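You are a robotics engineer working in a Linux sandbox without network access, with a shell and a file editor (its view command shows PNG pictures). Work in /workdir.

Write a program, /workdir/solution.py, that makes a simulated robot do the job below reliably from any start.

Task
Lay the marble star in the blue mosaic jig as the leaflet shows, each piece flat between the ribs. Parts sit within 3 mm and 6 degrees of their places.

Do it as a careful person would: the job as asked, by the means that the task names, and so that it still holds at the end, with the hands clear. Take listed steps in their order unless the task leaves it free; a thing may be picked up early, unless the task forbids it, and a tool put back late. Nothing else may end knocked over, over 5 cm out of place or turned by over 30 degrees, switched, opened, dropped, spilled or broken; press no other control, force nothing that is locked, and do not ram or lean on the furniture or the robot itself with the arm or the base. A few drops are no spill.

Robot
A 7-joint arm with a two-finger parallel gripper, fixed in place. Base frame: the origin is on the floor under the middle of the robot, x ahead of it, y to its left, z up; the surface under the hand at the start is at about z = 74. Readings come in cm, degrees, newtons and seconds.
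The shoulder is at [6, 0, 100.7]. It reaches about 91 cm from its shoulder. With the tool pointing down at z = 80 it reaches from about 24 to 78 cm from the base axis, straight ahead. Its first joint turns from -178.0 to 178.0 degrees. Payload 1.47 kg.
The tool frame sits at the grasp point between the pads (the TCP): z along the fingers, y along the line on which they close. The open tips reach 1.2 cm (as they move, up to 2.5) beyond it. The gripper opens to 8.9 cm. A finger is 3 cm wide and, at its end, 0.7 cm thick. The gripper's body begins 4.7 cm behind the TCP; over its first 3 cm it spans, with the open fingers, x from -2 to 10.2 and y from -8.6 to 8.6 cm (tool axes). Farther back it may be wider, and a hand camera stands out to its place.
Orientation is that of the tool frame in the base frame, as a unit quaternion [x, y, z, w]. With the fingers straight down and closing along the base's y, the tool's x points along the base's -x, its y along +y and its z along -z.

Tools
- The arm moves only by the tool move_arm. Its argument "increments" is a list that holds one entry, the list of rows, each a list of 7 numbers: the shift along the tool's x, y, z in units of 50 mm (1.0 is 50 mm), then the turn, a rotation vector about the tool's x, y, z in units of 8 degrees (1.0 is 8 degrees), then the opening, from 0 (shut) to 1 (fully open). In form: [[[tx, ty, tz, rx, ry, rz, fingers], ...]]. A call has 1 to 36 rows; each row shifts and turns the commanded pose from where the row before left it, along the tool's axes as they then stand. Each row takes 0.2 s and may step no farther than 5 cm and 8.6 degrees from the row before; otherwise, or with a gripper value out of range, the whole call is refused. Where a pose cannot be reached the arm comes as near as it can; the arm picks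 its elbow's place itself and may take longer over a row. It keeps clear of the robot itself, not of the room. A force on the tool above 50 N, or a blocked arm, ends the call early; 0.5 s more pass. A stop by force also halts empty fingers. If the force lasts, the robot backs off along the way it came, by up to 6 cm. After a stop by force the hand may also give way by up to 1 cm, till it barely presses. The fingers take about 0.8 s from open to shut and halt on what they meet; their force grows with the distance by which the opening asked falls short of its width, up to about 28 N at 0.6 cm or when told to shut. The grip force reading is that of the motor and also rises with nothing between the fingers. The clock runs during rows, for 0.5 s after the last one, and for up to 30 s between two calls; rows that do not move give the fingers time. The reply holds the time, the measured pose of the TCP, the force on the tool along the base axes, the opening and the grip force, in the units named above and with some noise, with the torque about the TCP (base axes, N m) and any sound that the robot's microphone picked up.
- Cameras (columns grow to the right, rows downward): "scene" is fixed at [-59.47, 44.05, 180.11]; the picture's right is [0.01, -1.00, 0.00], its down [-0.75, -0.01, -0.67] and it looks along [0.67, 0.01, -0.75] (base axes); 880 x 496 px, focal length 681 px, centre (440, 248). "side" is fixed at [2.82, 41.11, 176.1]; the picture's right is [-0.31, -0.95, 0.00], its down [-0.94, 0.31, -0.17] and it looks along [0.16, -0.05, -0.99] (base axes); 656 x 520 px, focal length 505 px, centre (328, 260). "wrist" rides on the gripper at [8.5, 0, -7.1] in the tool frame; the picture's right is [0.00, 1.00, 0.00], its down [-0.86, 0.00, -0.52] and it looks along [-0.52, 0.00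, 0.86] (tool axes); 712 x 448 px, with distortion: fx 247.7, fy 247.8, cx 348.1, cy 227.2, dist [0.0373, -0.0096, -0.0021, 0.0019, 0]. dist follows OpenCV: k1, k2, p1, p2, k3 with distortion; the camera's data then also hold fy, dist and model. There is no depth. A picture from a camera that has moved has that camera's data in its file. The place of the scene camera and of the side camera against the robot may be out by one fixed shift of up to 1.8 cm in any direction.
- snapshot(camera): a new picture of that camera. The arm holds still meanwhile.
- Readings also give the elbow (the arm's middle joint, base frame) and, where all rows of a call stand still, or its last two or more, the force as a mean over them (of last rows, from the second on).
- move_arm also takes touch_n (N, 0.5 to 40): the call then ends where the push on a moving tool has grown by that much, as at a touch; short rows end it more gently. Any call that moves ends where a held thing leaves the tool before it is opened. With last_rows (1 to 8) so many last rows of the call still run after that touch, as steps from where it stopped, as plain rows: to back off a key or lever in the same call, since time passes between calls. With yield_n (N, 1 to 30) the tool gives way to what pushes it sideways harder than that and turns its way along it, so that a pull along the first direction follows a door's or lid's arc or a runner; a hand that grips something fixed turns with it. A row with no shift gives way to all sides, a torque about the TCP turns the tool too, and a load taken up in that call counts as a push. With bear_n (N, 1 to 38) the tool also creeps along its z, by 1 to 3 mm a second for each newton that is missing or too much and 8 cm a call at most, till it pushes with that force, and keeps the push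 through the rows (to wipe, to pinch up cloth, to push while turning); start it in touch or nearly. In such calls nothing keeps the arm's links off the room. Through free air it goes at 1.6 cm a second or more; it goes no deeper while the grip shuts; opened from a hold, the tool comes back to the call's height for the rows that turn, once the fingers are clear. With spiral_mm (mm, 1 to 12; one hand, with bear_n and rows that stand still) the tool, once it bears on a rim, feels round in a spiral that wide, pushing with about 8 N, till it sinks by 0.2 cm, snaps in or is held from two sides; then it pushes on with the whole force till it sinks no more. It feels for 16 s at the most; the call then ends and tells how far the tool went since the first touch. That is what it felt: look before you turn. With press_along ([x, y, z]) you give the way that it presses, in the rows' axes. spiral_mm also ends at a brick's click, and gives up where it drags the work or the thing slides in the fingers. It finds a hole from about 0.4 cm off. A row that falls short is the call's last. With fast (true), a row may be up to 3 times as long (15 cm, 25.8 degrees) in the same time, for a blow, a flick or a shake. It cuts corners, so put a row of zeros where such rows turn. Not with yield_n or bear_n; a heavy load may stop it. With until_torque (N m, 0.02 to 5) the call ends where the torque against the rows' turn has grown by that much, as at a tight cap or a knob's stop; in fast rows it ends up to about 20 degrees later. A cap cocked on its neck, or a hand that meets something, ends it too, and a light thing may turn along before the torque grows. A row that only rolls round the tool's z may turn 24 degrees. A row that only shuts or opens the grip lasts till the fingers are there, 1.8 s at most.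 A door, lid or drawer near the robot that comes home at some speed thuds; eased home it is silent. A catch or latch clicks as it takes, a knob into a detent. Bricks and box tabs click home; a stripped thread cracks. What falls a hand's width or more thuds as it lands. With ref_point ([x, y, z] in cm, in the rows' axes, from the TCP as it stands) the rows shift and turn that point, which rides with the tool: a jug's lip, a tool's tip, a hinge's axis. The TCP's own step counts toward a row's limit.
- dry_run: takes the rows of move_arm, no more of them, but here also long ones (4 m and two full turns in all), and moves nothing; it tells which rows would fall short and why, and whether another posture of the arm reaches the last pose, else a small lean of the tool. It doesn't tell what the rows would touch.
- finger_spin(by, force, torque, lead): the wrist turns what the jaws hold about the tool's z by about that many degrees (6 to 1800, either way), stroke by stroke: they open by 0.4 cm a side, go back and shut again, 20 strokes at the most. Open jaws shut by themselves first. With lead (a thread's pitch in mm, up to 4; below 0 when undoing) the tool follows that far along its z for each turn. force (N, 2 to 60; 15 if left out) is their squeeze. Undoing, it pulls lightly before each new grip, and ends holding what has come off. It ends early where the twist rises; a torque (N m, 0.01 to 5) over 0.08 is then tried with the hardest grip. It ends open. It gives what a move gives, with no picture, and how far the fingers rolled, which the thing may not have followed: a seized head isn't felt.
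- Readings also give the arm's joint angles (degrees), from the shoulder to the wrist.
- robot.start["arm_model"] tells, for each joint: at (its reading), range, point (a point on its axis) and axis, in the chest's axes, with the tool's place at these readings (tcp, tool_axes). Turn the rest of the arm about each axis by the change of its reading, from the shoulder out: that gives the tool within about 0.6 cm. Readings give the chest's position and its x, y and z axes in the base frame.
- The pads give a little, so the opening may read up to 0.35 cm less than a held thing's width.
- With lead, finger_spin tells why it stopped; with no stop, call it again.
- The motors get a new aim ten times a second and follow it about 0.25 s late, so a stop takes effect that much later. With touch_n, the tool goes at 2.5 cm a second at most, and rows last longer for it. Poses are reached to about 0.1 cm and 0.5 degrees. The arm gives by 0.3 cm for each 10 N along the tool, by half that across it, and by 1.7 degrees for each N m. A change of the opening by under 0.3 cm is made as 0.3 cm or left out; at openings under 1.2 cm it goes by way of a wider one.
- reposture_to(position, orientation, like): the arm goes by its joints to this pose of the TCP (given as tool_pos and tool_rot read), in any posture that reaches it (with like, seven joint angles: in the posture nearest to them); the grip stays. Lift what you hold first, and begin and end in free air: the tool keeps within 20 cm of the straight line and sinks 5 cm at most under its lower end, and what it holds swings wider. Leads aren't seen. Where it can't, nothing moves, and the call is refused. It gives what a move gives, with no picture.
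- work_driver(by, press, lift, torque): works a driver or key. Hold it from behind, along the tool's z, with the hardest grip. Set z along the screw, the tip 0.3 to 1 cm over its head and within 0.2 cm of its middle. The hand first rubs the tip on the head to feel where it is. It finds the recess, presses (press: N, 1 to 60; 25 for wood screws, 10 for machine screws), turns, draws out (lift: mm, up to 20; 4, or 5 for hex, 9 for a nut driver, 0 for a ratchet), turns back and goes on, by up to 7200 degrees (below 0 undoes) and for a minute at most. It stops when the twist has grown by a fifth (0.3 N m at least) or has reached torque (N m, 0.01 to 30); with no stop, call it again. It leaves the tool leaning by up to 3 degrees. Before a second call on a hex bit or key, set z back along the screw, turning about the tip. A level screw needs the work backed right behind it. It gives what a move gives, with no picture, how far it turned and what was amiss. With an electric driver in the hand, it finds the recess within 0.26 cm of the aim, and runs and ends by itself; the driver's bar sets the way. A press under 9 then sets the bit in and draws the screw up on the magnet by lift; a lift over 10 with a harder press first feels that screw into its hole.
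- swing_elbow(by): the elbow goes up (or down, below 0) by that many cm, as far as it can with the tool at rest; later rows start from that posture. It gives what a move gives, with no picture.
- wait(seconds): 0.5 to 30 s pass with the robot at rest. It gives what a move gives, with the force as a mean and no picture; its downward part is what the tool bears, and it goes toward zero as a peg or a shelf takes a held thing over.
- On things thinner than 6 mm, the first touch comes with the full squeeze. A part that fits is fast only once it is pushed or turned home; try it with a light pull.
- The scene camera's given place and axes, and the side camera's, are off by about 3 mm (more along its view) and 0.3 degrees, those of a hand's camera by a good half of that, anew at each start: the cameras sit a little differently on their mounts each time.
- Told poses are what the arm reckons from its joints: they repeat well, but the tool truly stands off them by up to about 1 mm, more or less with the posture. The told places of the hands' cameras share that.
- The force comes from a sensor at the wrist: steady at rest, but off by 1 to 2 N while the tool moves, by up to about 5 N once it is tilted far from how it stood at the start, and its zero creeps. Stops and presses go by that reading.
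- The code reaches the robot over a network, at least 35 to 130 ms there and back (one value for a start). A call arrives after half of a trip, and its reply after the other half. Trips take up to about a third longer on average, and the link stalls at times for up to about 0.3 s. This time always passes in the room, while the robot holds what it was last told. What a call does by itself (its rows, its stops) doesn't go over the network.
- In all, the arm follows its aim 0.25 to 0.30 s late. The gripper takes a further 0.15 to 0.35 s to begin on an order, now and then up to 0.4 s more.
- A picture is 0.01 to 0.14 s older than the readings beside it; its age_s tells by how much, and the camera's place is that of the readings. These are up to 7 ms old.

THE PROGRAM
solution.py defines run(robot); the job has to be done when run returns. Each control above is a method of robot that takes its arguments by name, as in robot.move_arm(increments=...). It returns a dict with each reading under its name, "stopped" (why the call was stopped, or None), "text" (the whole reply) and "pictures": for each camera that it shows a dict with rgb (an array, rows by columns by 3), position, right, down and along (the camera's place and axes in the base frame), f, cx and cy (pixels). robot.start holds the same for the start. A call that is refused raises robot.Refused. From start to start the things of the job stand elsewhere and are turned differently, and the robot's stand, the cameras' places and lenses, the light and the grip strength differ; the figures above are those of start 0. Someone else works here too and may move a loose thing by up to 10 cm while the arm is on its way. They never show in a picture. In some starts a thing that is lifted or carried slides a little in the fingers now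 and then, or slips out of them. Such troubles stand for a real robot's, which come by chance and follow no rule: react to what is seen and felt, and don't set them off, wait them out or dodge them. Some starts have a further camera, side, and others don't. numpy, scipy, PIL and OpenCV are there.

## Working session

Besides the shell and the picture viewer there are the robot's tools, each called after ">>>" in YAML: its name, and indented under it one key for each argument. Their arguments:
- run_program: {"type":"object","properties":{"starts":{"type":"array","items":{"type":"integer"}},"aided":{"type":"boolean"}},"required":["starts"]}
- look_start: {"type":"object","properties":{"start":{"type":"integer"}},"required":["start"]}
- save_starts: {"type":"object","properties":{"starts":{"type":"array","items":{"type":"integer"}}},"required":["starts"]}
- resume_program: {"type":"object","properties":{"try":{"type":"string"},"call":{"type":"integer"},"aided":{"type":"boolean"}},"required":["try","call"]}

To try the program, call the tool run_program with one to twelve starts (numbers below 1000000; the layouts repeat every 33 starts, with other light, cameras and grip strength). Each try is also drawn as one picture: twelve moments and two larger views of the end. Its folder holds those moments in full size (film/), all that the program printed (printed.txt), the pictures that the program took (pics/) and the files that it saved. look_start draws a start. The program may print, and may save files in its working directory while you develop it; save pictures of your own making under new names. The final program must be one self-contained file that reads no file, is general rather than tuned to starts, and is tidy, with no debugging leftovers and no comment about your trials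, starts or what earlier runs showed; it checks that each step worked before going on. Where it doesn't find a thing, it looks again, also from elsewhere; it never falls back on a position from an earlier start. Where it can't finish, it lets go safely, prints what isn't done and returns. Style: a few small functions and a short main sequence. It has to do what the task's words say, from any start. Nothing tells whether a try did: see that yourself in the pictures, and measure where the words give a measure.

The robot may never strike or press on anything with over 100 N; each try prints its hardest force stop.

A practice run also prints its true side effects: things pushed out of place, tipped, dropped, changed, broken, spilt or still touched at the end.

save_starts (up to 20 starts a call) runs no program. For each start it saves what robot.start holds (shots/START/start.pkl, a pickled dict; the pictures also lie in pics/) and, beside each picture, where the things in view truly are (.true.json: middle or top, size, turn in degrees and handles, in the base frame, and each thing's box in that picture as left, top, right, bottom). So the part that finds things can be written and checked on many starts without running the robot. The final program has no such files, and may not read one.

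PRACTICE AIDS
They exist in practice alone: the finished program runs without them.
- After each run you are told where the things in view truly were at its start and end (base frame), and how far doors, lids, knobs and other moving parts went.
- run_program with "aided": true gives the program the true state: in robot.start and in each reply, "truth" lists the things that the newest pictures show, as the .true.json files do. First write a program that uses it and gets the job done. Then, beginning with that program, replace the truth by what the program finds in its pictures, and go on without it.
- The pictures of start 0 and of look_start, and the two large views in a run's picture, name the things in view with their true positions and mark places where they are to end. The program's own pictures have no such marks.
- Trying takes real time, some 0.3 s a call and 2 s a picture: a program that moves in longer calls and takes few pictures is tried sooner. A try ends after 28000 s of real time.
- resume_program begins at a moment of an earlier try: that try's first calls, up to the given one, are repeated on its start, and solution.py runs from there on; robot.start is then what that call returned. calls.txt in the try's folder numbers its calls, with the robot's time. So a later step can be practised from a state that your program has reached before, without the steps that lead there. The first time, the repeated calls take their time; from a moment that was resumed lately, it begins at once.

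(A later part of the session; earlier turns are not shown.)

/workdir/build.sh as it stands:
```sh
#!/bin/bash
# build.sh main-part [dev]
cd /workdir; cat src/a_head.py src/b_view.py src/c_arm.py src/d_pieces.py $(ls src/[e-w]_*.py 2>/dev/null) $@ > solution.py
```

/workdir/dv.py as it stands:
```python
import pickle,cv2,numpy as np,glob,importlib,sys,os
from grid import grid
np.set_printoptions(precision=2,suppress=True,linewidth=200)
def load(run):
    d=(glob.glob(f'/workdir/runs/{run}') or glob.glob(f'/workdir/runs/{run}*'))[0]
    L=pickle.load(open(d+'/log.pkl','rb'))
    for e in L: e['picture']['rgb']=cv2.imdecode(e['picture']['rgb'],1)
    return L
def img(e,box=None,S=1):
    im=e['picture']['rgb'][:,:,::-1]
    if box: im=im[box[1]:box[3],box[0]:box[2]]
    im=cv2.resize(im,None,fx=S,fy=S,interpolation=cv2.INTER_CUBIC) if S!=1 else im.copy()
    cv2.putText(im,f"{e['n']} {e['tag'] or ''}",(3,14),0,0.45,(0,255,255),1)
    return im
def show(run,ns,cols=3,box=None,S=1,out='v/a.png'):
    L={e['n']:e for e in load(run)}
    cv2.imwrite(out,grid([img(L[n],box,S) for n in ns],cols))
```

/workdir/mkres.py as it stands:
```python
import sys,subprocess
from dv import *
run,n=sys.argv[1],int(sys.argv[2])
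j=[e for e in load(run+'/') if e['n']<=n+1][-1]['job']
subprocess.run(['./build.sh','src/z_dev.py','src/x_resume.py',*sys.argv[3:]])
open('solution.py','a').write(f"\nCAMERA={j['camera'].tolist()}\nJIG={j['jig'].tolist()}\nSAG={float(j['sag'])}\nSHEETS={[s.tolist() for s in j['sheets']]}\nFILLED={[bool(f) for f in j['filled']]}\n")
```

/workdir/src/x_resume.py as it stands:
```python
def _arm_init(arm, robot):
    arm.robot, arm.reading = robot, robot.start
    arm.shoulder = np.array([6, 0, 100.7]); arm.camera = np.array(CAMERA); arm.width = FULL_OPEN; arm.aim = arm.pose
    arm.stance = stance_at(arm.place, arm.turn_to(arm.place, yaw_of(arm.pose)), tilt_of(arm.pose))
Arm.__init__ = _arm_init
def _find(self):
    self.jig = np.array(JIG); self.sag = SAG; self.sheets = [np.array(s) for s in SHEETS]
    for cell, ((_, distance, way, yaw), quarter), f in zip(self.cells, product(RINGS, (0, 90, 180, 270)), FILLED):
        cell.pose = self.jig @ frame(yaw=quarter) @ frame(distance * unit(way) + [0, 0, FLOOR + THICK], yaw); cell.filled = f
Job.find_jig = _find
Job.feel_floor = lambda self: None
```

>>> resume_program:
  try: "016_start55"
  call: 316
  aided: true

```text
start 55: the program ran to its end; ended at 671 s after 46 calls; force stops 0; side effects: none; picture: runs/018_start55/film.png
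truly, at the start (base frame, cm): green marble diamond middle [16.9, 44.8, 74.9], turned 37.0 degrees; red marble diamond middle [30.6, 57.8, 74.9], turned 59.0 degrees; green marble diamond middle [48.0, 34.1, 74.9], turned 43.0 degrees; red marble diamond middle [40.3, 65.5, 74.9], turned -80.0 degrees; green marble diamond middle [61.3, 46.2, 74.9], turned -33.0 degrees; red marble diamond middle [40.2, 24.0, 74.9], turned 47.0 degrees; green marble diamond middle [32.1, 26.7, 74.9], turned -126.0 degrees; red marble diamond middle [24.0, 38.7, 74.9], turned -82.0 degrees; white marble triangle middle [16.0, 55.6, 74.9], turned 116.0 degrees; white marble triangle middle [44.8, 14.8, 74.9], turned -8.0 degrees; white marble triangle middle [25.3, 72.5, 74.9], turned -113.0 degrees; white marble triangle middle [57.6, 38.6, 74.9], turned -38.0 degrees; black marble square middle [8.4, 48.3, 74.9], turned -45.0 degrees; black marble square middle [50.6, 24.1, 74.9], turned -52.0 degrees; black marble square middle [20.3, 63.3, 74.9], turned 139.0 degrees; black marble square middle [72.4, 49.5, 74.9], turned 22.0 degrees
truly, at the end (base frame, cm): green marble diamond middle [35.0, 47.8, 75.7], turned -23.0 degrees; red marble diamond middle [44.2, 47.8, 75.7], turned 23.0 degrees; green marble diamond middle [41.5, 50.5, 75.7], turned 67.0 degrees; red marble diamond middle [41.4, 41.3, 75.7], turned -67.0 degrees; green marble diamond middle [44.2, 44.0, 75.7], turned -23.0 degrees; red marble diamond middle [34.9, 43.9, 75.7], turned 22.0 degrees; green marble diamond middle [37.6, 41.3, 75.7], turned -113.0 degrees; red marble diamond middle [37.7, 50.5, 75.7], turned -67.0 degrees; white marble triangle middle [34.4, 51.1, 75.7], turned 136.0 degrees;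 white marble triangle middle [44.8, 51.1, 75.7], turned 45.0 degrees; white marble triangle middle [34.3, 40.6, 75.7], turned -135.0 degrees; white marble triangle middle [44.7, 40.7, 75.7], turned -45.0 degrees; black marble square middle [39.6, 55.2, 75.7], turned -45.0 degrees; black marble square middle [48.7, 45.9, 75.7], turned -45.0 degrees; black marble square middle [30.3, 45.9, 75.7], turned 135.0 degrees; black marble square middle [39.6, 36.6, 75.7], turned 45.0 degrees
```

```bash
cd /workdir && cat runs/018_start55/out.txt | cut -c1-220; cut -c1-200 runs/018_start55/moves.txt | sed -n 4,30p; python mkres.py 016_start30 254
```

```text
[6] DEV survey [('b', 72.0, 49.0, 76.0, 0.69), ('b', 61.0, 20.0, 76.0, 0.38), ('b', 59.0, 17.0, 76.0, 0.34)]
[8] DEV examine black [72.32 49.42 75.8 ] (array([72.32, 49.38, 75.8 ]), 22.5, 0, 0.97)
[8] DEV plan None
[8] DEV rake [74.94 52.69 77.29 14.28  0.   60.  ] [-4.34 -5.49 -0.  ] 2.0 0.6840576618426226 0.8324239940355369
[15] DEV examine black [68.83 44.96 75.8 ] (array([69.45, 45.14, 75.8 ]), 20.8, 0, 0.99)
[15] DEV plan (0.0, array([-14.63,   0.  ,  20.  ]), array([0., 0.]), 1.4, 4.72, False)
[18] DEV grip 4.99 28.5 [0.2, 0.1, 0.3] depth 1.37
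[18] DEV putback [60.57 38.32 74.  ] False
[23] DEV stray [59.77 37.64]
[27] DEV examine black [59.77 37.64 76.6 ] (array([60.65, 38.4 , 75.8 ]), 34.5, 0, 0.93)
[27] DEV plan (0.0, array([-0.64,  0.  ,  0.  ]), array([0., 0.]), 0.85, 0.26, True)
[30] DEV grip 4.99 27.5 [0.0, -0.3, 0.1] depth 0.83
[31] DEV check [-0.06 -0.    1.45] 0.05 [0.96  nan 0.9   nan]
[34] DEV sight [-0.02 -0.    0.03] tilt 0.3 [0.9 nan 1.  nan]
[36] DEV lower [0.   0.   0.01] None
[40] DEV feel black 0.001
[46] The star is laid.
[46] real s 78 cpu 6
7 examine/travel 590.0 [68.3, 46.49, 84.45] w8.89 g0.0 F[0.4, 0.1, 0.1] [34 51  4 73 -6 26  4]  
9 rake/travel 595.5 [74.89, 52.66, 81.33] w1.95 g0.0 F[0.1, 0.2, 0.0] [ 20  83  37  48 -16   0 -28]  
10 rake/sink 598.0 [74.96, 52.66, 77.34] w1.95 g0.1 F[-0.1, -0.9, 1.5] [ 22  91  42  40 -17   1 -33]  
11 rake 601.8 [70.58, 47.17, 77.51] w1.95 g0.4 F[0.5, 0.8, 2.9] [ 12  73  33  78 -16 -18 -26]  
12 rake 603.2 [70.52, 47.22, 82.3] w1.95 g0.1 F[0.2, 0.1, 0.4] [ 11  66  32  82 -14 -17 -24]  
13 straighten 604.1 [70.52, 47.23, 82.29] w1.95 g0.1 F[0.2, 0.0, 0.3] [ 11  66  32  82 -14 -17 -24]  
14 examine/travel 607.8 [66.06, 43.04, 85.13] w8.89 g0.0 F[0.4, -0.1, -0.1] [36 47  0 74  0 38  0]  
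16 take/travel 611.5 [69.28, 45.13, 80.87] w6.28 g0.0 F[0.4, 0.0, -0.1] [40 62 -6 55  0 44 17]  
17 take/sink 614.7 [69.26, 45.06, 77.01] w6.28 g0.0 F[0.3, 0.0, 0.1] [40 65 -6 55  0 41 18]  
18 take/grip 616.7 [69.26, 45.06, 77.02] w4.99 g28.5 F[0.2, 0.1, 0.3] [40 65 -6 55  0 40 17]  
19 bring/put_back/carry 618.4 [69.31, 45.06, 81.63] w4.99 g27.2 F[0.3, 0.1, -1.1] [40 61 -6 55  0 45 17]  
20 bring/put_back/carry/travel 620.2 [60.34, 38.19, 81.63] w4.99 g28.2 F[0.2, 0.0, -1.2] [ 35  36   1 100  -1  24   1]  
21 bring/put_back/sink 626.2 [60.45, 38.32, 77.05] w4.99 g27.4 F[0.7, 0.4, 0.2] [34 41  1 99 -1 19  1]  
22 bring/put_back/let_go 627.6 [60.39, 38.11, 76.82] w5.66 g0.0 F[0.4, -0.1, 0.1] [ 34  41   1 100  -1  19   1]  
23 bring/put_back/let_go 628.8 [59.61, 37.51, 79.61] w5.66 g0.1 F[0.3, 0.0, -0.2] [ 34  36   1 103  -1  20   1]  
24 examine/travel 630.7 [59.82, 37.55, 84.18] w8.89 g0.1 F[0.4, -0.1, -0.4] [34 44  1 74 -1 62  0]  
26 examine/travel 634.8 [59.77, 37.61, 85.22] w8.89 g0.1 F[0.5, 0.3, -0.2] [ 23  45  18  73 -14  64 -92]  
28 take/travel 639.8 [60.68, 38.36, 80.51] w6.01 g0.1 F[0.2, 0.1, -0.2] [35 50  0 70  0 60  0]  
29 take/sink 642.6 [60.65, 38.33, 77.17] w6.01 g0.1 F[0.4, -0.1, -0.2] [35 52  0 72  0 56  1]  
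30 take/grip 644.5 [60.64, 38.33, 77.19] w4.99 g27.5 F[0.0, -0.3, 0.1] [35 52  0 72  0 56  1]  
32 bring/carry 646.1 [60.65, 38.38, 80.69] w4.99 g27.4 F[0.5, -0.1, -1.4] [35 49  0 71  0 60  1]  
33 bring/carry/travel 648.7 [39.56, 36.53, 80.69] w4.99 g27.4 F[0.5, -0.2, -1.2] [ 42  18   5 122  -2  40   5]  
35 bring/lower 650.0 [39.6, 36.67, 80.7] w4.99 g27.6 F[0.6, 0.1, -1.7] [ 42  19   6 122  -3  40   4]  
36 bring/lower/sink 652.2 [39.59, 36.66, 78.88] w4.99 g27.7 F[0.6, 0.0, -1.4] [ 42  21   5 122  -3  37   4]  
37 bring/let_go 654.1 [39.58, 36.66, 78.87] w5.66 g0.1 F[0.5, 0.1, -0.2] [ 42  21   5 122  -3  37   4]  
38 bring/let_go 655.4 [39.56, 36.62, 81.88] w5.66 g0.1 F[0.4, 0.0, -0.1] [ 42  17   6 122  -2  41   4]  
39 bring/settle/feel/travel 658.0 [39.52, 36.62, 81.48] w0.0 g21.3 F[0.6, -0.2, -0.1] [ 42  18   6 122  -2  41   4]  
```

>>> resume_program:
  try: "016_start30"
  call: 254
  aided: true

```text
start 30: the program ran to its end; ended at 712 s after 124 calls; force stops 0; side effects: none; picture: runs/019_start30/film.png
truly, at the start (base frame, cm): green marble diamond middle [45.2, 60.7, 74.9], turned 132.0 degrees; red marble diamond middle [36.2, 23.8, 74.9], turned 43.0 degrees; green marble diamond middle [51.4, 25.7, 74.9], turned -180.0 degrees; red marble diamond middle [15.9, 54.7, 74.9], turned 58.0 degrees; green marble diamond middle [55.3, 50.1, 74.9], turned 132.0 degrees; red marble diamond middle [63.4, 26.7, 74.9], turned -48.0 degrees; green marble diamond middle [18.8, 32.1, 74.9], turned 136.0 degrees; red marble diamond middle [27.3, 40.6, 74.9], turned 66.0 degrees; white marble triangle middle [36.2, 57.7, 74.9], turned -58.0 degrees; white marble triangle middle [61.4, 41.7, 74.9], turned -80.0 degrees; white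 marble triangle middle [32.8, 63.5, 74.9], turned 127.0 degrees; white marble triangle middle [70.2, 37.5, 74.9], turned 45.0 degrees; black marble square middle [17.8, 43.8, 74.9], turned -10.0 degrees; black marble square middle [44.2, 15.9, 74.9], turned -143.0 degrees; black marble square middle [24.9, 65.9, 74.9], turned 128.0 degrees; black marble square middle [65.8, 33.8, 74.9], turned -46.0 degrees
truly, at the end (base frame, cm): green marble diamond middle [47.7, 40.5, 75.7], turned 157.0 degrees; red marble diamond middle [38.4, 40.4, 75.7], turned 22.0 degrees; green marble diamond middle [45.0, 47.0, 75.7], turned -112.0 degrees; red marble diamond middle [41.2, 47.0, 75.7], turned 113.0 degrees; green marble diamond middle [38.5, 44.2, 75.7], turned 158.0 degrees; red marble diamond middle [44.9, 37.8, 75.7], turned -67.0 degrees; green marble diamond middle [41.2, 37.7, 75.7], turned 67.0 degrees; red marble diamond middle [47.6, 44.2, 75.7], turned 22.0 degrees; white marble triangle middle [48.3, 37.2, 75.7], turned -45.0 degrees; white marble triangle middle [37.9, 37.2, 75.7], turned -135.0 degrees; white marble triangle middle [48.2, 47.7, 75.7], turned 45.0 degrees; white marble triangle middle [37.9, 47.7, 75.7], turned 135.0 degrees; black marble square middle [52.3, 42.3, 75.7], turned -46.0 degrees; black marble square middle [43.1, 51.5, 75.7], turned -135.0 degrees; black marble square middle [33.9, 42.4, 75.7], turned 135.0 degrees; black marble square middle [43.0, 33.1, 75.7], turned -45.0 degrees
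```

```bash
cd /workdir && sed -n 1,12p runs/019_start30/out.txt | cut -c1-200; python - <<'EOF'
import json,numpy as np
for i in range(33):
    T=json.load(open(f'shots/{i}/pics/000_scene.true.json'))['things']
    r=sorted(((round(float(np.hypot(t['centre'][0]-6,t['centre'][1])),1),t['name'][0]) for t in T),reverse=True)
    print(i,len(T),[f'{c}{a}' for a,c in r if a>70], r[-1])
EOF
./build.sh src/z_dev.py
```

```text
[6] DEV survey [('b', 18.0, 44.0, 76.0, 0.95), ('b', 66.0, 34.0, 76.0, 0.88), ('w', 70.0, 38.0, 76.0, 0.87), ('b', 44.0, 16.0, 76.0, 0.79), ('b', 25.0, 66.0, 76.0, 0.56), ('b', 63.0, 14.0, 76.0, 0.34)
[8] DEV examine white [70.3  37.71 75.8 ] (array([70.21, 37.54, 75.8 ]), 44.8, 0, 0.75)
[8] DEV plan (0.0, array([14.14,  0.  , 20.  ]), array([0.5, 0. ]), 1.4, 5.78, False)
[11] DEV grip 6.7 28.0 [0.0, 0.5, 0.8] depth 1.38
[11] DEV putback [59.55 27.35 74.  ] False
[16] DEV stray [58.11 26.65]
[20] DEV examine white [58.11 26.65 76.6 ] (array([59.16, 27.15, 75.8 ]), 27.1, 0, 0.91)
[20] DEV plan (-90.0, array([-89.92,   0.  ,   0.  ]), array([0., 0.]), 0.85, 0.59, True)
[23] DEV grip 3.33 27.0 [0.4, 0.3, 0.0] depth 0.79
[24] DEV check [-0.05  0.03  1.66] 0.03 [0.93  nan 0.96]
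[27] DEV sight [ 0.01 -0.01  0.02] tilt 0.1 [0.93  nan 1.  ]
[29] DEV lower [ 0.03  0.03 -0.01] None
0 16 ['w73.4'] (30.0, 'r')
1 16 ['w79.1', 'r75.9'] (35.7, 'w')
2 16 ['w76.3', 'r72.3'] (36.7, 'g')
3 16 ['w73.2'] (26.0, 'r')
4 16 ['w74.3'] (32.8, 'g')
5 16 ['w75.9'] (32.5, 'w')
6 16 ['b81.5', 'r75.3', 'w72.0', 'g70.3'] (35.8, 'w')
7 16 ['b73.9', 'w70.4'] (32.5, 'g')
8 16 ['w76.0'] (29.3, 'b')
9 16 ['b76.4', 'w71.1'] (30.0, 'g')
10 16 ['w75.4', 'r70.5'] (30.5, 'r')
11 16 ['w80.3'] (30.3, 'w')
12 16 ['g70.9'] (27.4, 'r')
13 16 [] (24.2, 'r')
14 16 ['r75.2', 'w71.3'] (30.3, 'w')
15 16 ['w72.4'] (27.9, 'g')
16 16 ['w75.9'] (29.2, 'r')
17 16 ['w72.4'] (30.9, 'g')
18 16 ['b76.9', 'b71.6', 'g70.6'] (37.5, 'g')
19 16 [] (22.8, 'g')
20 16 ['w75.7'] (38.1, 'w')
21 16 ['w74.5'] (33.1, 'g')
22 16 ['b82.8', 'w75.0', 'r73.9', 'g72.1'] (37.3, 'g')
23 16 ['r82.1', 'g76.6'] (33.5, 'w')
24 16 [] (25.7, 'g')
25 16 [] (26.7, 'g')
26 16 ['b71.3'] (28.7, 'r')
27 16 [] (23.9, 'w')
28 16 ['w76.9', 'r72.3'] (33.2, 'g')
29 16 ['b73.4'] (33.7, 'r')
30 16 ['w74.3', 'g72.3', 'g70.3'] (34.6, 'g')
31 16 ['w84.1', 'b75.2'] (36.3, 'w')
32 16 [] (26.4, 'g')
```

>>> run_program:
  starts: [67,72,77,88,89,97,96,84,94,66]
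  aided: true

```text
start 67: the program ran to its end; ended at 603 s after 330 calls; force stops 0; side effects: none; picture: runs/020_start67/film.png
truly, at the start (base frame, cm): green marble diamond middle [27.4, 56.1, 74.9], turned 115.0 degrees; red marble diamond middle [45.8, 64.6, 74.9], turned -37.0 degrees; green marble diamond middle [50.1, 29.7, 74.9], turned 39.0 degrees; red marble diamond middle [21.5, 67.4, 74.9], turned -2.0 degrees; green marble diamond middle [54.9, 38.1, 74.9], turned 133.0 degrees; red marble diamond middle [39.3, 25.3, 74.9], turned 47.0 degrees; green marble diamond middle [30.3, 29.2, 74.9], turned -6.0 degrees; red marble diamond middle [24.2, 38.0, 74.9], turned 46.0 degrees; white marble triangle middle [17.1, 53.3, 74.9], turned -38.0 degrees; white marble triangle middle [39.8, 11.5, 74.9], turned 87.0 degrees; white marble triangle middle [30.3, 75.3, 74.9], turned 68.0 degrees; white marble triangle middle [67.0, 33.8, 74.9], turned -57.0 degrees; black marble square middle [16.4, 42.5, 74.9], turned -114.0 degrees; black marble square middle [46.1, 20.1, 74.9], turned -41.0 degrees; black marble square middle [10.6, 58.8, 74.9], turned 112.0 degrees; black marble square middle [60.3, 41.9, 74.9], turned 60.0 degrees
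truly, at the end (base frame, cm): green marble diamond middle [37.6, 41.3, 75.7], turned 68.0 degrees; red marble diamond middle [37.6, 50.5, 75.7], turned -67.0 degrees; green marble diamond middle [41.5, 50.4, 75.7], turned 67.0 degrees; red marble diamond middle [41.5, 41.2, 75.7], turned -68.0 degrees; green marble diamond middle [35.0, 47.8, 75.7], turned 157.0 degrees; red marble diamond middle [34.9, 44.0, 75.7], turned 23.0 degrees; green marble diamond middle [44.2, 44.0, 75.7], turned -23.0 degrees; red marble diamond middle [44.2, 47.8, 75.7], turned 22.0 degrees; white marble triangle middle [44.7, 40.7, 75.7], turned -46.0 degrees; white marble triangle middle [34.3, 51.2, 75.7], turned 135.0 degrees; white marble triangle middle [34.2, 40.7, 75.7], turned -135.0 degrees; white marble triangle middle [44.8, 51.1, 75.7], turned 45.0 degrees; black marble square middle [39.5, 55.1, 75.7], turned -135.0 degrees; black marble square middle [39.6, 36.7, 75.7], turned -45.0 degrees; black marble square middle [30.3, 45.9, 75.7], turned 46.0 degrees; black marble square middle [48.7, 45.9, 75.7], turned 45.0 degrees

start 72: the program ran to its end; ended at 635 s after 350 calls; force stops 0; side effects: none; picture: runs/020_start72/film.png
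truly, at the start (base frame, cm): green marble diamond middle [14.3, 45.5, 74.9], turned 33.0 degrees; red marble diamond middle [21.9, 58.3, 74.9], turned 52.0 degrees; green marble diamond middle [44.6, 37.5, 74.9], turned -37.0 degrees; red marble diamond middle [37.6, 68.3, 74.9], turned 138.0 degrees; green marble diamond middle [51.6, 53.5, 74.9], turned 119.0 degrees; red marble diamond middle [37.7, 28.8, 74.9], turned 46.0 degrees; green marble diamond middle [28.6, 31.5, 74.9], turned -160.0 degrees; red marble diamond middle [1.3, 49.7, 74.9], turned -64.0 degrees; white marble triangle middle [16.6, 63.6, 74.9], turned -10.0 degrees; white marble triangle middle [38.6, 14.9, 74.9], turned 115.0 degrees; white marble triangle middle [29.8, 68.0, 74.9], turned -136.0 degrees; white marble triangle middle [50.3, 29.0, 74.9], turned -40.0 degrees; black marble square middle [3.7, 59.0, 74.9], turned -116.0 degrees; black marble square middle [42.5, 23.1, 74.9], turned -60.0 degrees; black marble square middle [29.8, 77.9, 74.9], turned 151.0 degrees; black marble square middle [57.7, 42.2, 74.9], turned 159.0 degrees
truly, at the end (base frame, cm): green marble diamond middle [34.1, 44.9, 75.7], turned 67.0 degrees; red marble diamond middle [40.6, 51.4, 75.7], turned 22.0 degrees; green marble diamond middle [40.6, 47.6, 75.7], turned -22.0 degrees; red marble diamond middle [34.1, 54.0, 75.7], turned 112.0 degrees; green marble diamond middle [31.4, 51.4, 75.7], turned 157.0 degrees; red marble diamond middle [31.5, 47.5, 75.7], turned 23.0 degrees; green marble diamond middle [38.0, 54.1, 75.7], turned -113.0 degrees; red marble diamond middle [38.0, 44.8, 75.7], turned -67.0 degrees; white marble triangle middle [41.2, 44.2, 75.7], turned -45.0 degrees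; white marble triangle middle [30.7, 54.6, 75.7], turned 135.0 degrees; white marble triangle middle [30.8, 44.2, 75.7], turned -135.0 degrees; white marble triangle middle [41.2, 54.6, 75.7], turned 46.0 degrees; black marble square middle [26.8, 49.5, 75.7], turned -135.0 degrees; black marble square middle [36.0, 40.2, 75.7], turned -46.0 degrees; black marble square middle [36.0, 58.6, 75.7], turned 136.0 degrees; black marble square middle [45.2, 49.4, 75.7], turned 135.0 degrees

start 77: the program ran to its end; ended at 580 s after 319 calls; force stops 0; side effects: none; picture: runs/020_start77/film.png
truly, at the start (base frame, cm): green marble diamond middle [40.2, 29.2, 74.9], turned -5.0 degrees; red marble diamond middle [50.9, 29.5, 74.9], turned 3.0 degrees; green marble diamond middle [55.8, -1.9, 74.9], turned 54.0 degrees; red marble diamond middle [70.0, 26.2, 74.9], turned -77.0 degrees; green marble diamond middle [67.2, 0.4, 74.9], turned 125.0 degrees; red marble diamond middle [45.5, 0.8, 74.9], turned -5.0 degrees; green marble diamond middle [37.4, 9.3, 74.9], turned -60.0 degrees; red marble diamond middle [38.5, 21.2, 74.9], turned -28.0 degrees; white marble triangle middle [45.8, 39.3, 74.9], turned -105.0 degrees; white marble triangle middle [35.5, -7.1, 74.9], turned 88.0 degrees; white marble triangle middle [75.6, 40.0, 74.9], turned -139.0 degrees; white marble triangle middle [53.5, -11.9, 74.9], turned -15.0 degrees; black marble square middle [37.1, 42.5, 74.9], turned 5.0 degrees; black marble square middle [45.7, -10.3, 74.9], turned -96.0 degrees; black marble square middle [60.0, 33.8, 74.9], turned 102.0 degrees; black marble square middle [67.8, -10.0, 74.9], turned -157.0 degrees
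truly, at the end (base frame, cm): green marble diamond middle [60.0, 16.4, 75.7], turned 23.0 degrees; red marble diamond middle [59.9, 12.6, 75.7], turned -23.0 degrees; green marble diamond middle [53.5, 19.1, 75.7], turned 113.0 degrees; red marble diamond middle [57.2, 19.1, 75.7], turned -112.0 degrees; green marble diamond middle [57.3, 9.9, 75.7], turned 112.0 degrees; red marble diamond middle [50.7, 16.4, 75.7], turned -23.0 degrees; green marble diamond middle [50.8, 12.6, 75.7], turned -158.0 degrees; red marble diamond middle [53.6, 9.9, 75.7], turned -113.0 degrees; white marble triangle middle [48.1, 14.5, 75.7], turned -179.0 degrees; white marble triangle middle [55.4, 21.9, 75.7], turned 90.0 degrees; white marble triangle middle [55.4, 7.1, 75.7], turned -89.0 degrees; white marble triangle middle [62.8, 14.5, 75.7], turned 1.0 degrees; black marble square middle [48.9, 20.9, 75.7], turned 0.0 degrees; black marble square middle [61.9, 8.0, 75.7], turned -90.0 degrees; black marble square middle [62.0, 21.0, 75.7], turned 90.0 degrees; black marble square middle [49.0, 8.0, 75.7], turned -180.0 degrees

start 88: the program ran to its end; ended at 689 s after 373 calls; force stops 0; side effects: none; picture: runs/020_start88/film.png
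truly, at the start (base frame, cm): green marble diamond middle [16.9, 44.8, 74.9], turned 37.0 degrees; red marble diamond middle [30.6, 57.8, 74.9], turned 59.0 degrees; green marble diamond middle [48.0, 34.1, 74.9], turned 43.0 degrees; red marble diamond middle [40.3, 65.5, 74.9], turned -80.0 degrees; green marble diamond middle [61.3, 46.2, 74.9], turned -33.0 degrees; red marble diamond middle [40.2, 24.0, 74.9], turned 47.0 degrees; green marble diamond middle [32.1, 26.7, 74.9], turned -126.0 degrees; red marble diamond middle [24.0, 38.7, 74.9], turned -82.0 degrees; white marble triangle middle [16.0, 55.6, 74.9], turned 116.0 degrees; white marble triangle middle [44.8, 14.8, 74.9], turned -8.0 degrees; white marble triangle middle [25.3, 72.5, 74.9], turned -113.0 degrees; white marble triangle middle [57.6, 38.6, 74.9], turned -38.0 degrees; black marble square middle [8.4, 48.3, 74.9], turned -45.0 degrees; black marble square middle [50.6, 24.1, 74.9], turned -52.0 degrees; black marble square middle [20.3, 63.4, 74.9], turned 139.0 degrees; black marble square middle [72.4, 49.5, 74.9], turned 22.0 degrees
truly, at the end (base frame, cm): green marble diamond middle [34.9, 47.8, 75.7], turned -22.0 degrees; red marble diamond middle [44.2, 47.9, 75.7], turned 23.0 degrees; green marble diamond middle [41.4, 50.5, 75.7], turned 68.0 degrees; red marble diamond middle [34.9, 44.0, 75.7], turned -158.0 degrees; green marble diamond middle [44.2, 43.9, 75.7], turned -23.0 degrees; red marble diamond middle [41.5, 41.3, 75.7], turned 112.0 degrees; green marble diamond middle [37.6, 41.3, 75.7], turned -112.0 degrees; red marble diamond middle [37.6, 50.5, 75.7], turned -67.0 degrees; white marble triangle middle [34.4, 51.2, 75.7], turned 135.0 degrees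; white marble triangle middle [44.7, 51.2, 75.7], turned 45.0 degrees; white marble triangle middle [34.3, 40.7, 75.7], turned -135.0 degrees; white marble triangle middle [44.7, 40.6, 75.7], turned -45.0 degrees; black marble square middle [39.6, 55.1, 75.7], turned -135.0 degrees; black marble square middle [48.7, 45.9, 75.7], turned -45.0 degrees; black marble square middle [30.3, 46.0, 75.7], turned 135.0 degrees; black marble square middle [39.5, 36.6, 75.7], turned 45.0 degrees

start 89: the program ran to its end; ended at 649 s after 341 calls; force stops 0; side effects: none; picture: runs/020_start89/film.png
truly, at the start (base frame, cm): green marble diamond middle [43.2, 24.7, 74.9], turned -26.0 degrees; red marble diamond middle [54.7, 25.5, 74.9], turned 24.0 degrees; green marble diamond middle [79.7, -20.7, 74.9], turned -100.0 degrees; red marble diamond middle [79.7, 36.2, 74.9], turned 164.0 degrees; green marble diamond middle [72.2, -7.1, 74.9], turned -38.0 degrees; red marble diamond middle [43.5, -5.6, 74.9], turned -178.0 degrees; green marble diamond middle [43.4, 3.4, 74.9], turned 148.0 degrees; red marble diamond middle [44.3, 16.5, 74.9], turned 13.0 degrees; white marble triangle middle [50.4, 35.1, 74.9], turned 168.0 degrees; white marble triangle middle [35.8, -15.3, 74.9], turned -38.0 degrees; white marble triangle middle [63.9, 35.4, 74.9], turned -14.0 degrees; white marble triangle middle [58.9, -13.3, 74.9], turned -4.0 degrees; black marble square middle [66.9, 25.7, 74.9], turned -111.0 degrees; black marble square middle [52.1, -16.1, 74.9], turned -77.0 degrees; black marble square middle [43.2, 33.0, 74.9], turned 168.0 degrees; black marble square middle [44.5, -13.8, 74.9], turned -95.0 degrees
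truly, at the end (base frame, cm): green marble diamond middle [58.5, 14.0, 75.7], turned -67.0 degrees; red marble diamond middle [65.0, 7.7, 75.7], turned -23.0 degrees; green marble diamond middle [55.9, 7.7, 75.7], turned -158.0 degrees; red marble diamond middle [58.5, 4.8, 75.7], turned 67.0 degrees; green marble diamond middle [65.0, 11.5, 75.7], turned 22.0 degrees; red marble diamond middle [62.2, 14.1, 75.7], turned -112.0 degrees; green marble diamond middle [62.4, 4.9, 75.7], turned 112.0 degrees; red marble diamond middle [56.0, 11.3, 75.7], turned -23.0 degrees; white marble triangle middle [53.0, 9.6, 75.7], turned 180.0 degrees; white marble triangle middle [60.4, 16.9, 75.7], turned 90.0 degrees; white marble triangle middle [60.3, 2.1, 75.7], turned -90.0 degrees; white marble triangle middle [67.8, 9.5, 75.7], turned 0.0 degrees; black marble square middle [53.9, 16.0, 75.7], turned -90.0 degrees; black marble square middle [66.9, 3.1, 75.7], turned -90.0 degrees; black marble square middle [66.9, 16.0, 75.7], turned -179.0 degrees; black marble square middle [53.9, 3.0, 75.7], turned -92.0 degrees

start 97: the program ran to its end; ended at 535 s after 305 calls; force stops 0; side effects: none; picture: runs/020_start97/film.png
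truly, at the start (base frame, cm): green marble diamond middle [9.3, 51.8, 74.9], turned 54.0 degrees; red marble diamond middle [22.4, 66.9, 74.9], turned -131.0 degrees; green marble diamond middle [39.9, 38.4, 74.9], turned 29.0 degrees; red marble diamond middle [18.3, 59.0, 74.9], turned 130.0 degrees; green marble diamond middle [49.4, 50.6, 74.9], turned 62.0 degrees; red marble diamond middle [32.0, 28.8, 74.9], turned 38.0 degrees; green marble diamond middle [23.7, 35.2, 74.9], turned -22.0 degrees; red marble diamond middle [17.1, 44.6, 74.9], turned -75.0 degrees; white marble triangle middle [8.9, 64.6, 74.9], turned -33.0 degrees; white marble triangle middle [36.8, 19.3, 74.9], turned -56.0 degrees; white marble triangle middle [32.4, 79.8, 74.9], turned -37.0 degrees; white marble triangle middle [49.0, 32.8, 74.9], turned 36.0 degrees; black marble square middle [1.3, 54.7, 74.9], turned -41.0 degrees; black marble square middle [42.7, 28.1, 74.9], turned -42.0 degrees; black marble square middle [19.5, 74.0, 74.9], turned -33.0 degrees; black marble square middle [55.9, 44.7, 74.9], turned 169.0 degrees
truly, at the end (base frame, cm): green marble diamond middle [27.9, 54.9, 75.7], turned -23.0 degrees; red marble diamond middle [37.1, 54.9, 75.7], turned -158.0 degrees; green marble diamond middle [34.3, 57.6, 75.7], turned 68.0 degrees; red marble diamond middle [34.4, 48.4, 75.7], turned 113.0 degrees; green marble diamond middle [30.5, 48.3, 75.7], turned 68.0 degrees; red marble diamond middle [28.0, 51.1, 75.7], turned 22.0 degrees; green marble diamond middle [37.1, 51.0, 75.7], turned -23.0 degrees; red marble diamond middle [30.5, 57.6, 75.7], turned -68.0 degrees; white marble triangle middle [37.7, 47.7, 75.7], turned -45.0 degrees; white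 marble triangle middle [27.3, 58.2, 75.7], turned 134.0 degrees; white marble triangle middle [27.3, 47.7, 75.7], turned -135.0 degrees; white marble triangle middle [37.7, 58.2, 75.7], turned 45.0 degrees; black marble square middle [32.5, 62.2, 75.7], turned -44.0 degrees; black marble square middle [32.5, 43.7, 75.7], turned -45.0 degrees; black marble square middle [41.7, 53.0, 75.7], turned -45.0 degrees; black marble square middle [23.3, 53.1, 75.7], turned -135.0 degrees

start 96: the program ran to its end; ended at 594 s after 323 calls; force stops 0; side effects: none; picture: runs/020_start96/film.png
truly, at the start (base frame, cm): green marble diamond middle [45.2, 60.7, 74.9], turned 132.0 degrees; red marble diamond middle [36.2, 23.8, 74.9], turned 43.0 degrees; green marble diamond middle [51.4, 25.7, 74.9], turned -180.0 degrees; red marble diamond middle [15.9, 54.7, 74.9], turned 58.0 degrees; green marble diamond middle [55.3, 50.1, 74.9], turned 132.0 degrees; red marble diamond middle [63.4, 26.7, 74.9], turned -48.0 degrees; green marble diamond middle [18.8, 32.1, 74.9], turned 136.0 degrees; red marble diamond middle [27.3, 40.6, 74.9], turned 66.0 degrees; white marble triangle middle [36.2, 57.7, 74.9], turned -58.0 degrees; white marble triangle middle [61.4, 41.7, 74.9], turned -80.0 degrees; white marble triangle middle [32.8, 63.5, 74.9], turned 127.0 degrees; white marble triangle middle [70.2, 37.5, 74.9], turned 45.0 degrees; black marble square middle [17.8, 43.8, 74.9], turned -10.0 degrees; black marble square middle [44.2, 15.9, 74.9], turned -143.0 degrees; black marble square middle [24.9, 65.9, 74.9], turned 128.0 degrees; black marble square middle [65.8, 33.8, 74.9], turned -46.0 degrees
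truly, at the end (base frame, cm): green marble diamond middle [45.0, 47.0, 75.7], turned 67.0 degrees; red marble diamond middle [38.6, 40.5, 75.7], turned 23.0 degrees; green marble diamond middle [47.8, 40.4, 75.7], turned 157.0 degrees; red marble diamond middle [41.1, 47.0, 75.7], turned 112.0 degrees; green marble diamond middle [38.5, 44.3, 75.7], turned 157.0 degrees; red marble diamond middle [45.0, 37.7, 75.7], turned -67.0 degrees; green marble diamond middle [41.2, 37.8, 75.7], turned 68.0 degrees; red marble diamond middle [47.7, 44.2, 75.7], turned 23.0 degrees; white marble triangle middle [48.3, 37.1, 75.7], turned -45.0 degrees; white marble triangle middle [37.8, 37.1, 75.7], turned -135.0 degrees; white marble triangle middle [37.8, 47.6, 75.7], turned 135.0 degrees; white marble triangle middle [48.3, 47.6, 75.7], turned 45.0 degrees; black marble square middle [52.3, 42.4, 75.7], turned -45.0 degrees; black marble square middle [43.1, 51.7, 75.7], turned -135.0 degrees; black marble square middle [33.8, 42.3, 75.7], turned 135.0 degrees; black marble square middle [43.1, 33.1, 75.7], turned -45.0 degrees

start 84: the program ran to its end; ended at 564 s after 317 calls; force stops 0; side effects: none; picture: runs/020_start84/film.png
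truly, at the start (base frame, cm): green marble diamond middle [18.1, 39.8, 74.9], turned -132.0 degrees; red marble diamond middle [46.6, 55.3, 74.9], turned -21.0 degrees; green marble diamond middle [56.6, 33.2, 74.9], turned 56.0 degrees; red marble diamond middle [37.6, 60.6, 74.9], turned 53.0 degrees; green marble diamond middle [63.5, 40.8, 74.9], turned -55.0 degrees; red marble diamond middle [41.4, 19.6, 74.9], turned 39.0 degrees; green marble diamond middle [33.8, 25.2, 74.9], turned 42.0 degrees; red marble diamond middle [25.1, 34.5, 74.9], turned -59.0 degrees; white marble triangle middle [23.5, 49.9, 74.9], turned 94.0 degrees; white marble triangle middle [48.0, 14.5, 74.9], turned -158.0 degrees; white marble triangle middle [24.0, 62.6, 74.9], turned 34.0 degrees; white marble triangle middle [63.7, 26.4, 74.9], turned -111.0 degrees; black marble square middle [11.1, 43.5, 74.9], turned 29.0 degrees; black marble square middle [52.6, 21.4, 74.9], turned -37.0 degrees; black marble square middle [35.7, 70.9, 74.9], turned -162.0 degrees; black marble square middle [70.4, 31.2, 74.9], turned 146.0 degrees
truly, at the end (base frame, cm): green marble diamond middle [47.6, 40.4, 75.7], turned 157.0 degrees; red marble diamond middle [45.0, 37.8, 75.7], turned -67.0 degrees; green marble diamond middle [41.1, 37.7, 75.7], turned 68.0 degrees; red marble diamond middle [47.7, 44.3, 75.7], turned 22.0 degrees; green marble diamond middle [38.5, 44.3, 75.7], turned -23.0 degrees; red marble diamond middle [38.5, 40.4, 75.7], turned 23.0 degrees; green marble diamond middle [45.0, 46.9, 75.7], turned 68.0 degrees; red marble diamond middle [41.2, 46.9, 75.7], turned -67.0 degrees; white marble triangle middle [48.3, 47.6, 75.7], turned 45.0 degrees; white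 marble triangle middle [37.9, 47.6, 75.7], turned 136.0 degrees; white marble triangle middle [48.3, 37.1, 75.7], turned -44.0 degrees; white marble triangle middle [37.8, 37.2, 75.7], turned -135.0 degrees; black marble square middle [33.8, 42.5, 75.7], turned 45.0 degrees; black marble square middle [43.1, 33.2, 75.7], turned -45.0 degrees; black marble square middle [43.2, 51.6, 75.7], turned -135.0 degrees; black marble square middle [52.3, 42.4, 75.7], turned 135.0 degrees

start 94: the program ran to its end; ended at 1550 s after 1013 calls; force stops 0; side effects: none; picture: runs/020_start94/film.png
truly, at the start (base frame, cm): green marble diamond middle [10.6, 43.8, 74.9], turned 45.0 degrees; red marble diamond middle [22.2, 56.9, 74.9], turned 39.0 degrees; green marble diamond middle [45.0, 54.2, 74.9], turned 147.0 degrees; red marble diamond middle [31.3, 67.7, 74.9], turned -48.0 degrees; green marble diamond middle [52.3, 42.9, 74.9], turned 50.0 degrees; red marble diamond middle [37.6, 30.1, 74.9], turned -5.0 degrees; green marble diamond middle [28.5, 24.4, 74.9], turned -172.0 degrees; red marble diamond middle [18.2, 36.3, 74.9], turned -78.0 degrees; white marble triangle middle [7.1, 60.3, 74.9], turned 77.0 degrees; white marble triangle middle [36.3, 17.7, 74.9], turned -141.0 degrees; white marble triangle middle [24.8, 74.6, 74.9], turned -145.0 degrees; white marble triangle middle [50.0, 31.0, 74.9], turned -50.0 degrees; black marble square middle [3.4, 50.6, 74.9], turned -85.0 degrees; black marble square middle [46.3, 20.3, 74.9], turned -44.0 degrees; black marble square middle [16.3, 62.8, 74.9], turned 69.0 degrees; black marble square middle [64.2, 38.0, 74.9], turned -161.0 degrees
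truly, at the end (base frame, cm): green marble diamond middle [30.5, 41.3, 75.7], turned 67.0 degrees; red marble diamond middle [37.1, 47.7, 75.7], turned 23.0 degrees; green marble diamond middle [27.9, 47.9, 75.7], turned 158.0 degrees; red marble diamond middle [34.4, 41.2, 75.7], turned -68.0 degrees; green marble diamond middle [34.3, 50.4, 75.7], turned 68.0 degrees; red marble diamond middle [27.8, 44.0, 75.7], turned 23.0 degrees; green marble diamond middle [37.1, 43.9, 75.7], turned 158.0 degrees; red marble diamond middle [30.5, 50.5, 75.7], turned -67.0 degrees; white marble triangle middle [37.7, 51.1, 75.7], turned 45.0 degrees; white marble triangle middle [27.3, 40.7, 75.7], turned -134.0 degrees; white marble triangle middle [27.3, 51.2, 75.7], turned 135.0 degrees; white marble triangle middle [37.7, 40.6, 75.7], turned -45.0 degrees; black marble square middle [25.5, 29.9, 74.9], turned -132.0 degrees; black marble square middle [41.7, 45.9, 75.7], turned -44.0 degrees; black marble square middle [32.6, 36.7, 75.7], turned 45.0 degrees; black marble square middle [64.2, 38.0, 74.9], turned -161.0 degrees

start 66: the program ran to its end; ended at 1091 s after 533 calls; force stops 0; side effects: none; picture: runs/020_start66/film.png
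truly, at the start (base frame, cm): green marble diamond middle [11.3, 40.3, 74.9], turned 146.0 degrees; red marble diamond middle [16.5, 58.8, 74.9], turned 132.0 degrees; green marble diamond middle [40.2, 33.0, 74.9], turned 51.0 degrees; red marble diamond middle [49.6, 45.4, 74.9], turned 125.0 degrees; green marble diamond middle [46.7, 38.6, 74.9], turned 134.0 degrees; red marble diamond middle [28.2, 24.1, 74.9], turned 49.0 degrees; green marble diamond middle [26.0, 32.5, 74.9], turned -156.0 degrees; red marble diamond middle [15.2, 28.6, 74.9], turned 147.0 degrees; white marble triangle middle [12.4, 51.6, 74.9], turned -176.0 degrees; white marble triangle middle [33.3, 19.3, 74.9], turned 147.0 degrees; white marble triangle middle [35.2, 62.3, 74.9], turned 36.0 degrees; white marble triangle middle [64.1, 44.9, 74.9], turned 80.0 degrees; black marble square middle [-0.2, 55.0, 74.9], turned 154.0 degrees; black marble square middle [42.0, 22.1, 74.9], turned 120.0 degrees; black marble square middle [26.9, 59.5, 74.9], turned 105.0 degrees; black marble square middle [54.5, 30.6, 74.9], turned -56.0 degrees
truly, at the end (base frame, cm): green marble diamond middle [34.3, 50.4, 75.7], turned 68.0 degrees; red marble diamond middle [30.5, 50.6, 75.7], turned 113.0 degrees; green marble diamond middle [30.5, 41.2, 75.7], turned 67.0 degrees; red marble diamond middle [34.3, 41.4, 75.7], turned 113.0 degrees; green marble diamond middle [27.8, 47.9, 75.7], turned 158.0 degrees; red marble diamond middle [37.2, 47.8, 75.7], turned 23.0 degrees; green marble diamond middle [37.0, 44.0, 75.7], turned 157.0 degrees; red marble diamond middle [27.8, 44.0, 75.7], turned -157.0 degrees; white marble triangle middle [27.2, 51.1, 75.7], turned 134.0 degrees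; white marble triangle middle [27.3, 40.7, 75.7], turned -136.0 degrees; white marble triangle middle [37.6, 51.2, 75.7], turned 45.0 degrees; white marble triangle middle [61.2, 37.4, 74.9], turned 122.0 degrees; black marble square middle [-0.2, 55.0, 74.9], turned 154.0 degrees; black marble square middle [42.0, 22.1, 74.9], turned 120.0 degrees; black marble square middle [26.9, 59.5, 74.9], turned 105.0 degrees; black marble square middle [54.5, 30.6, 74.9], turned -56.0 degrees
```

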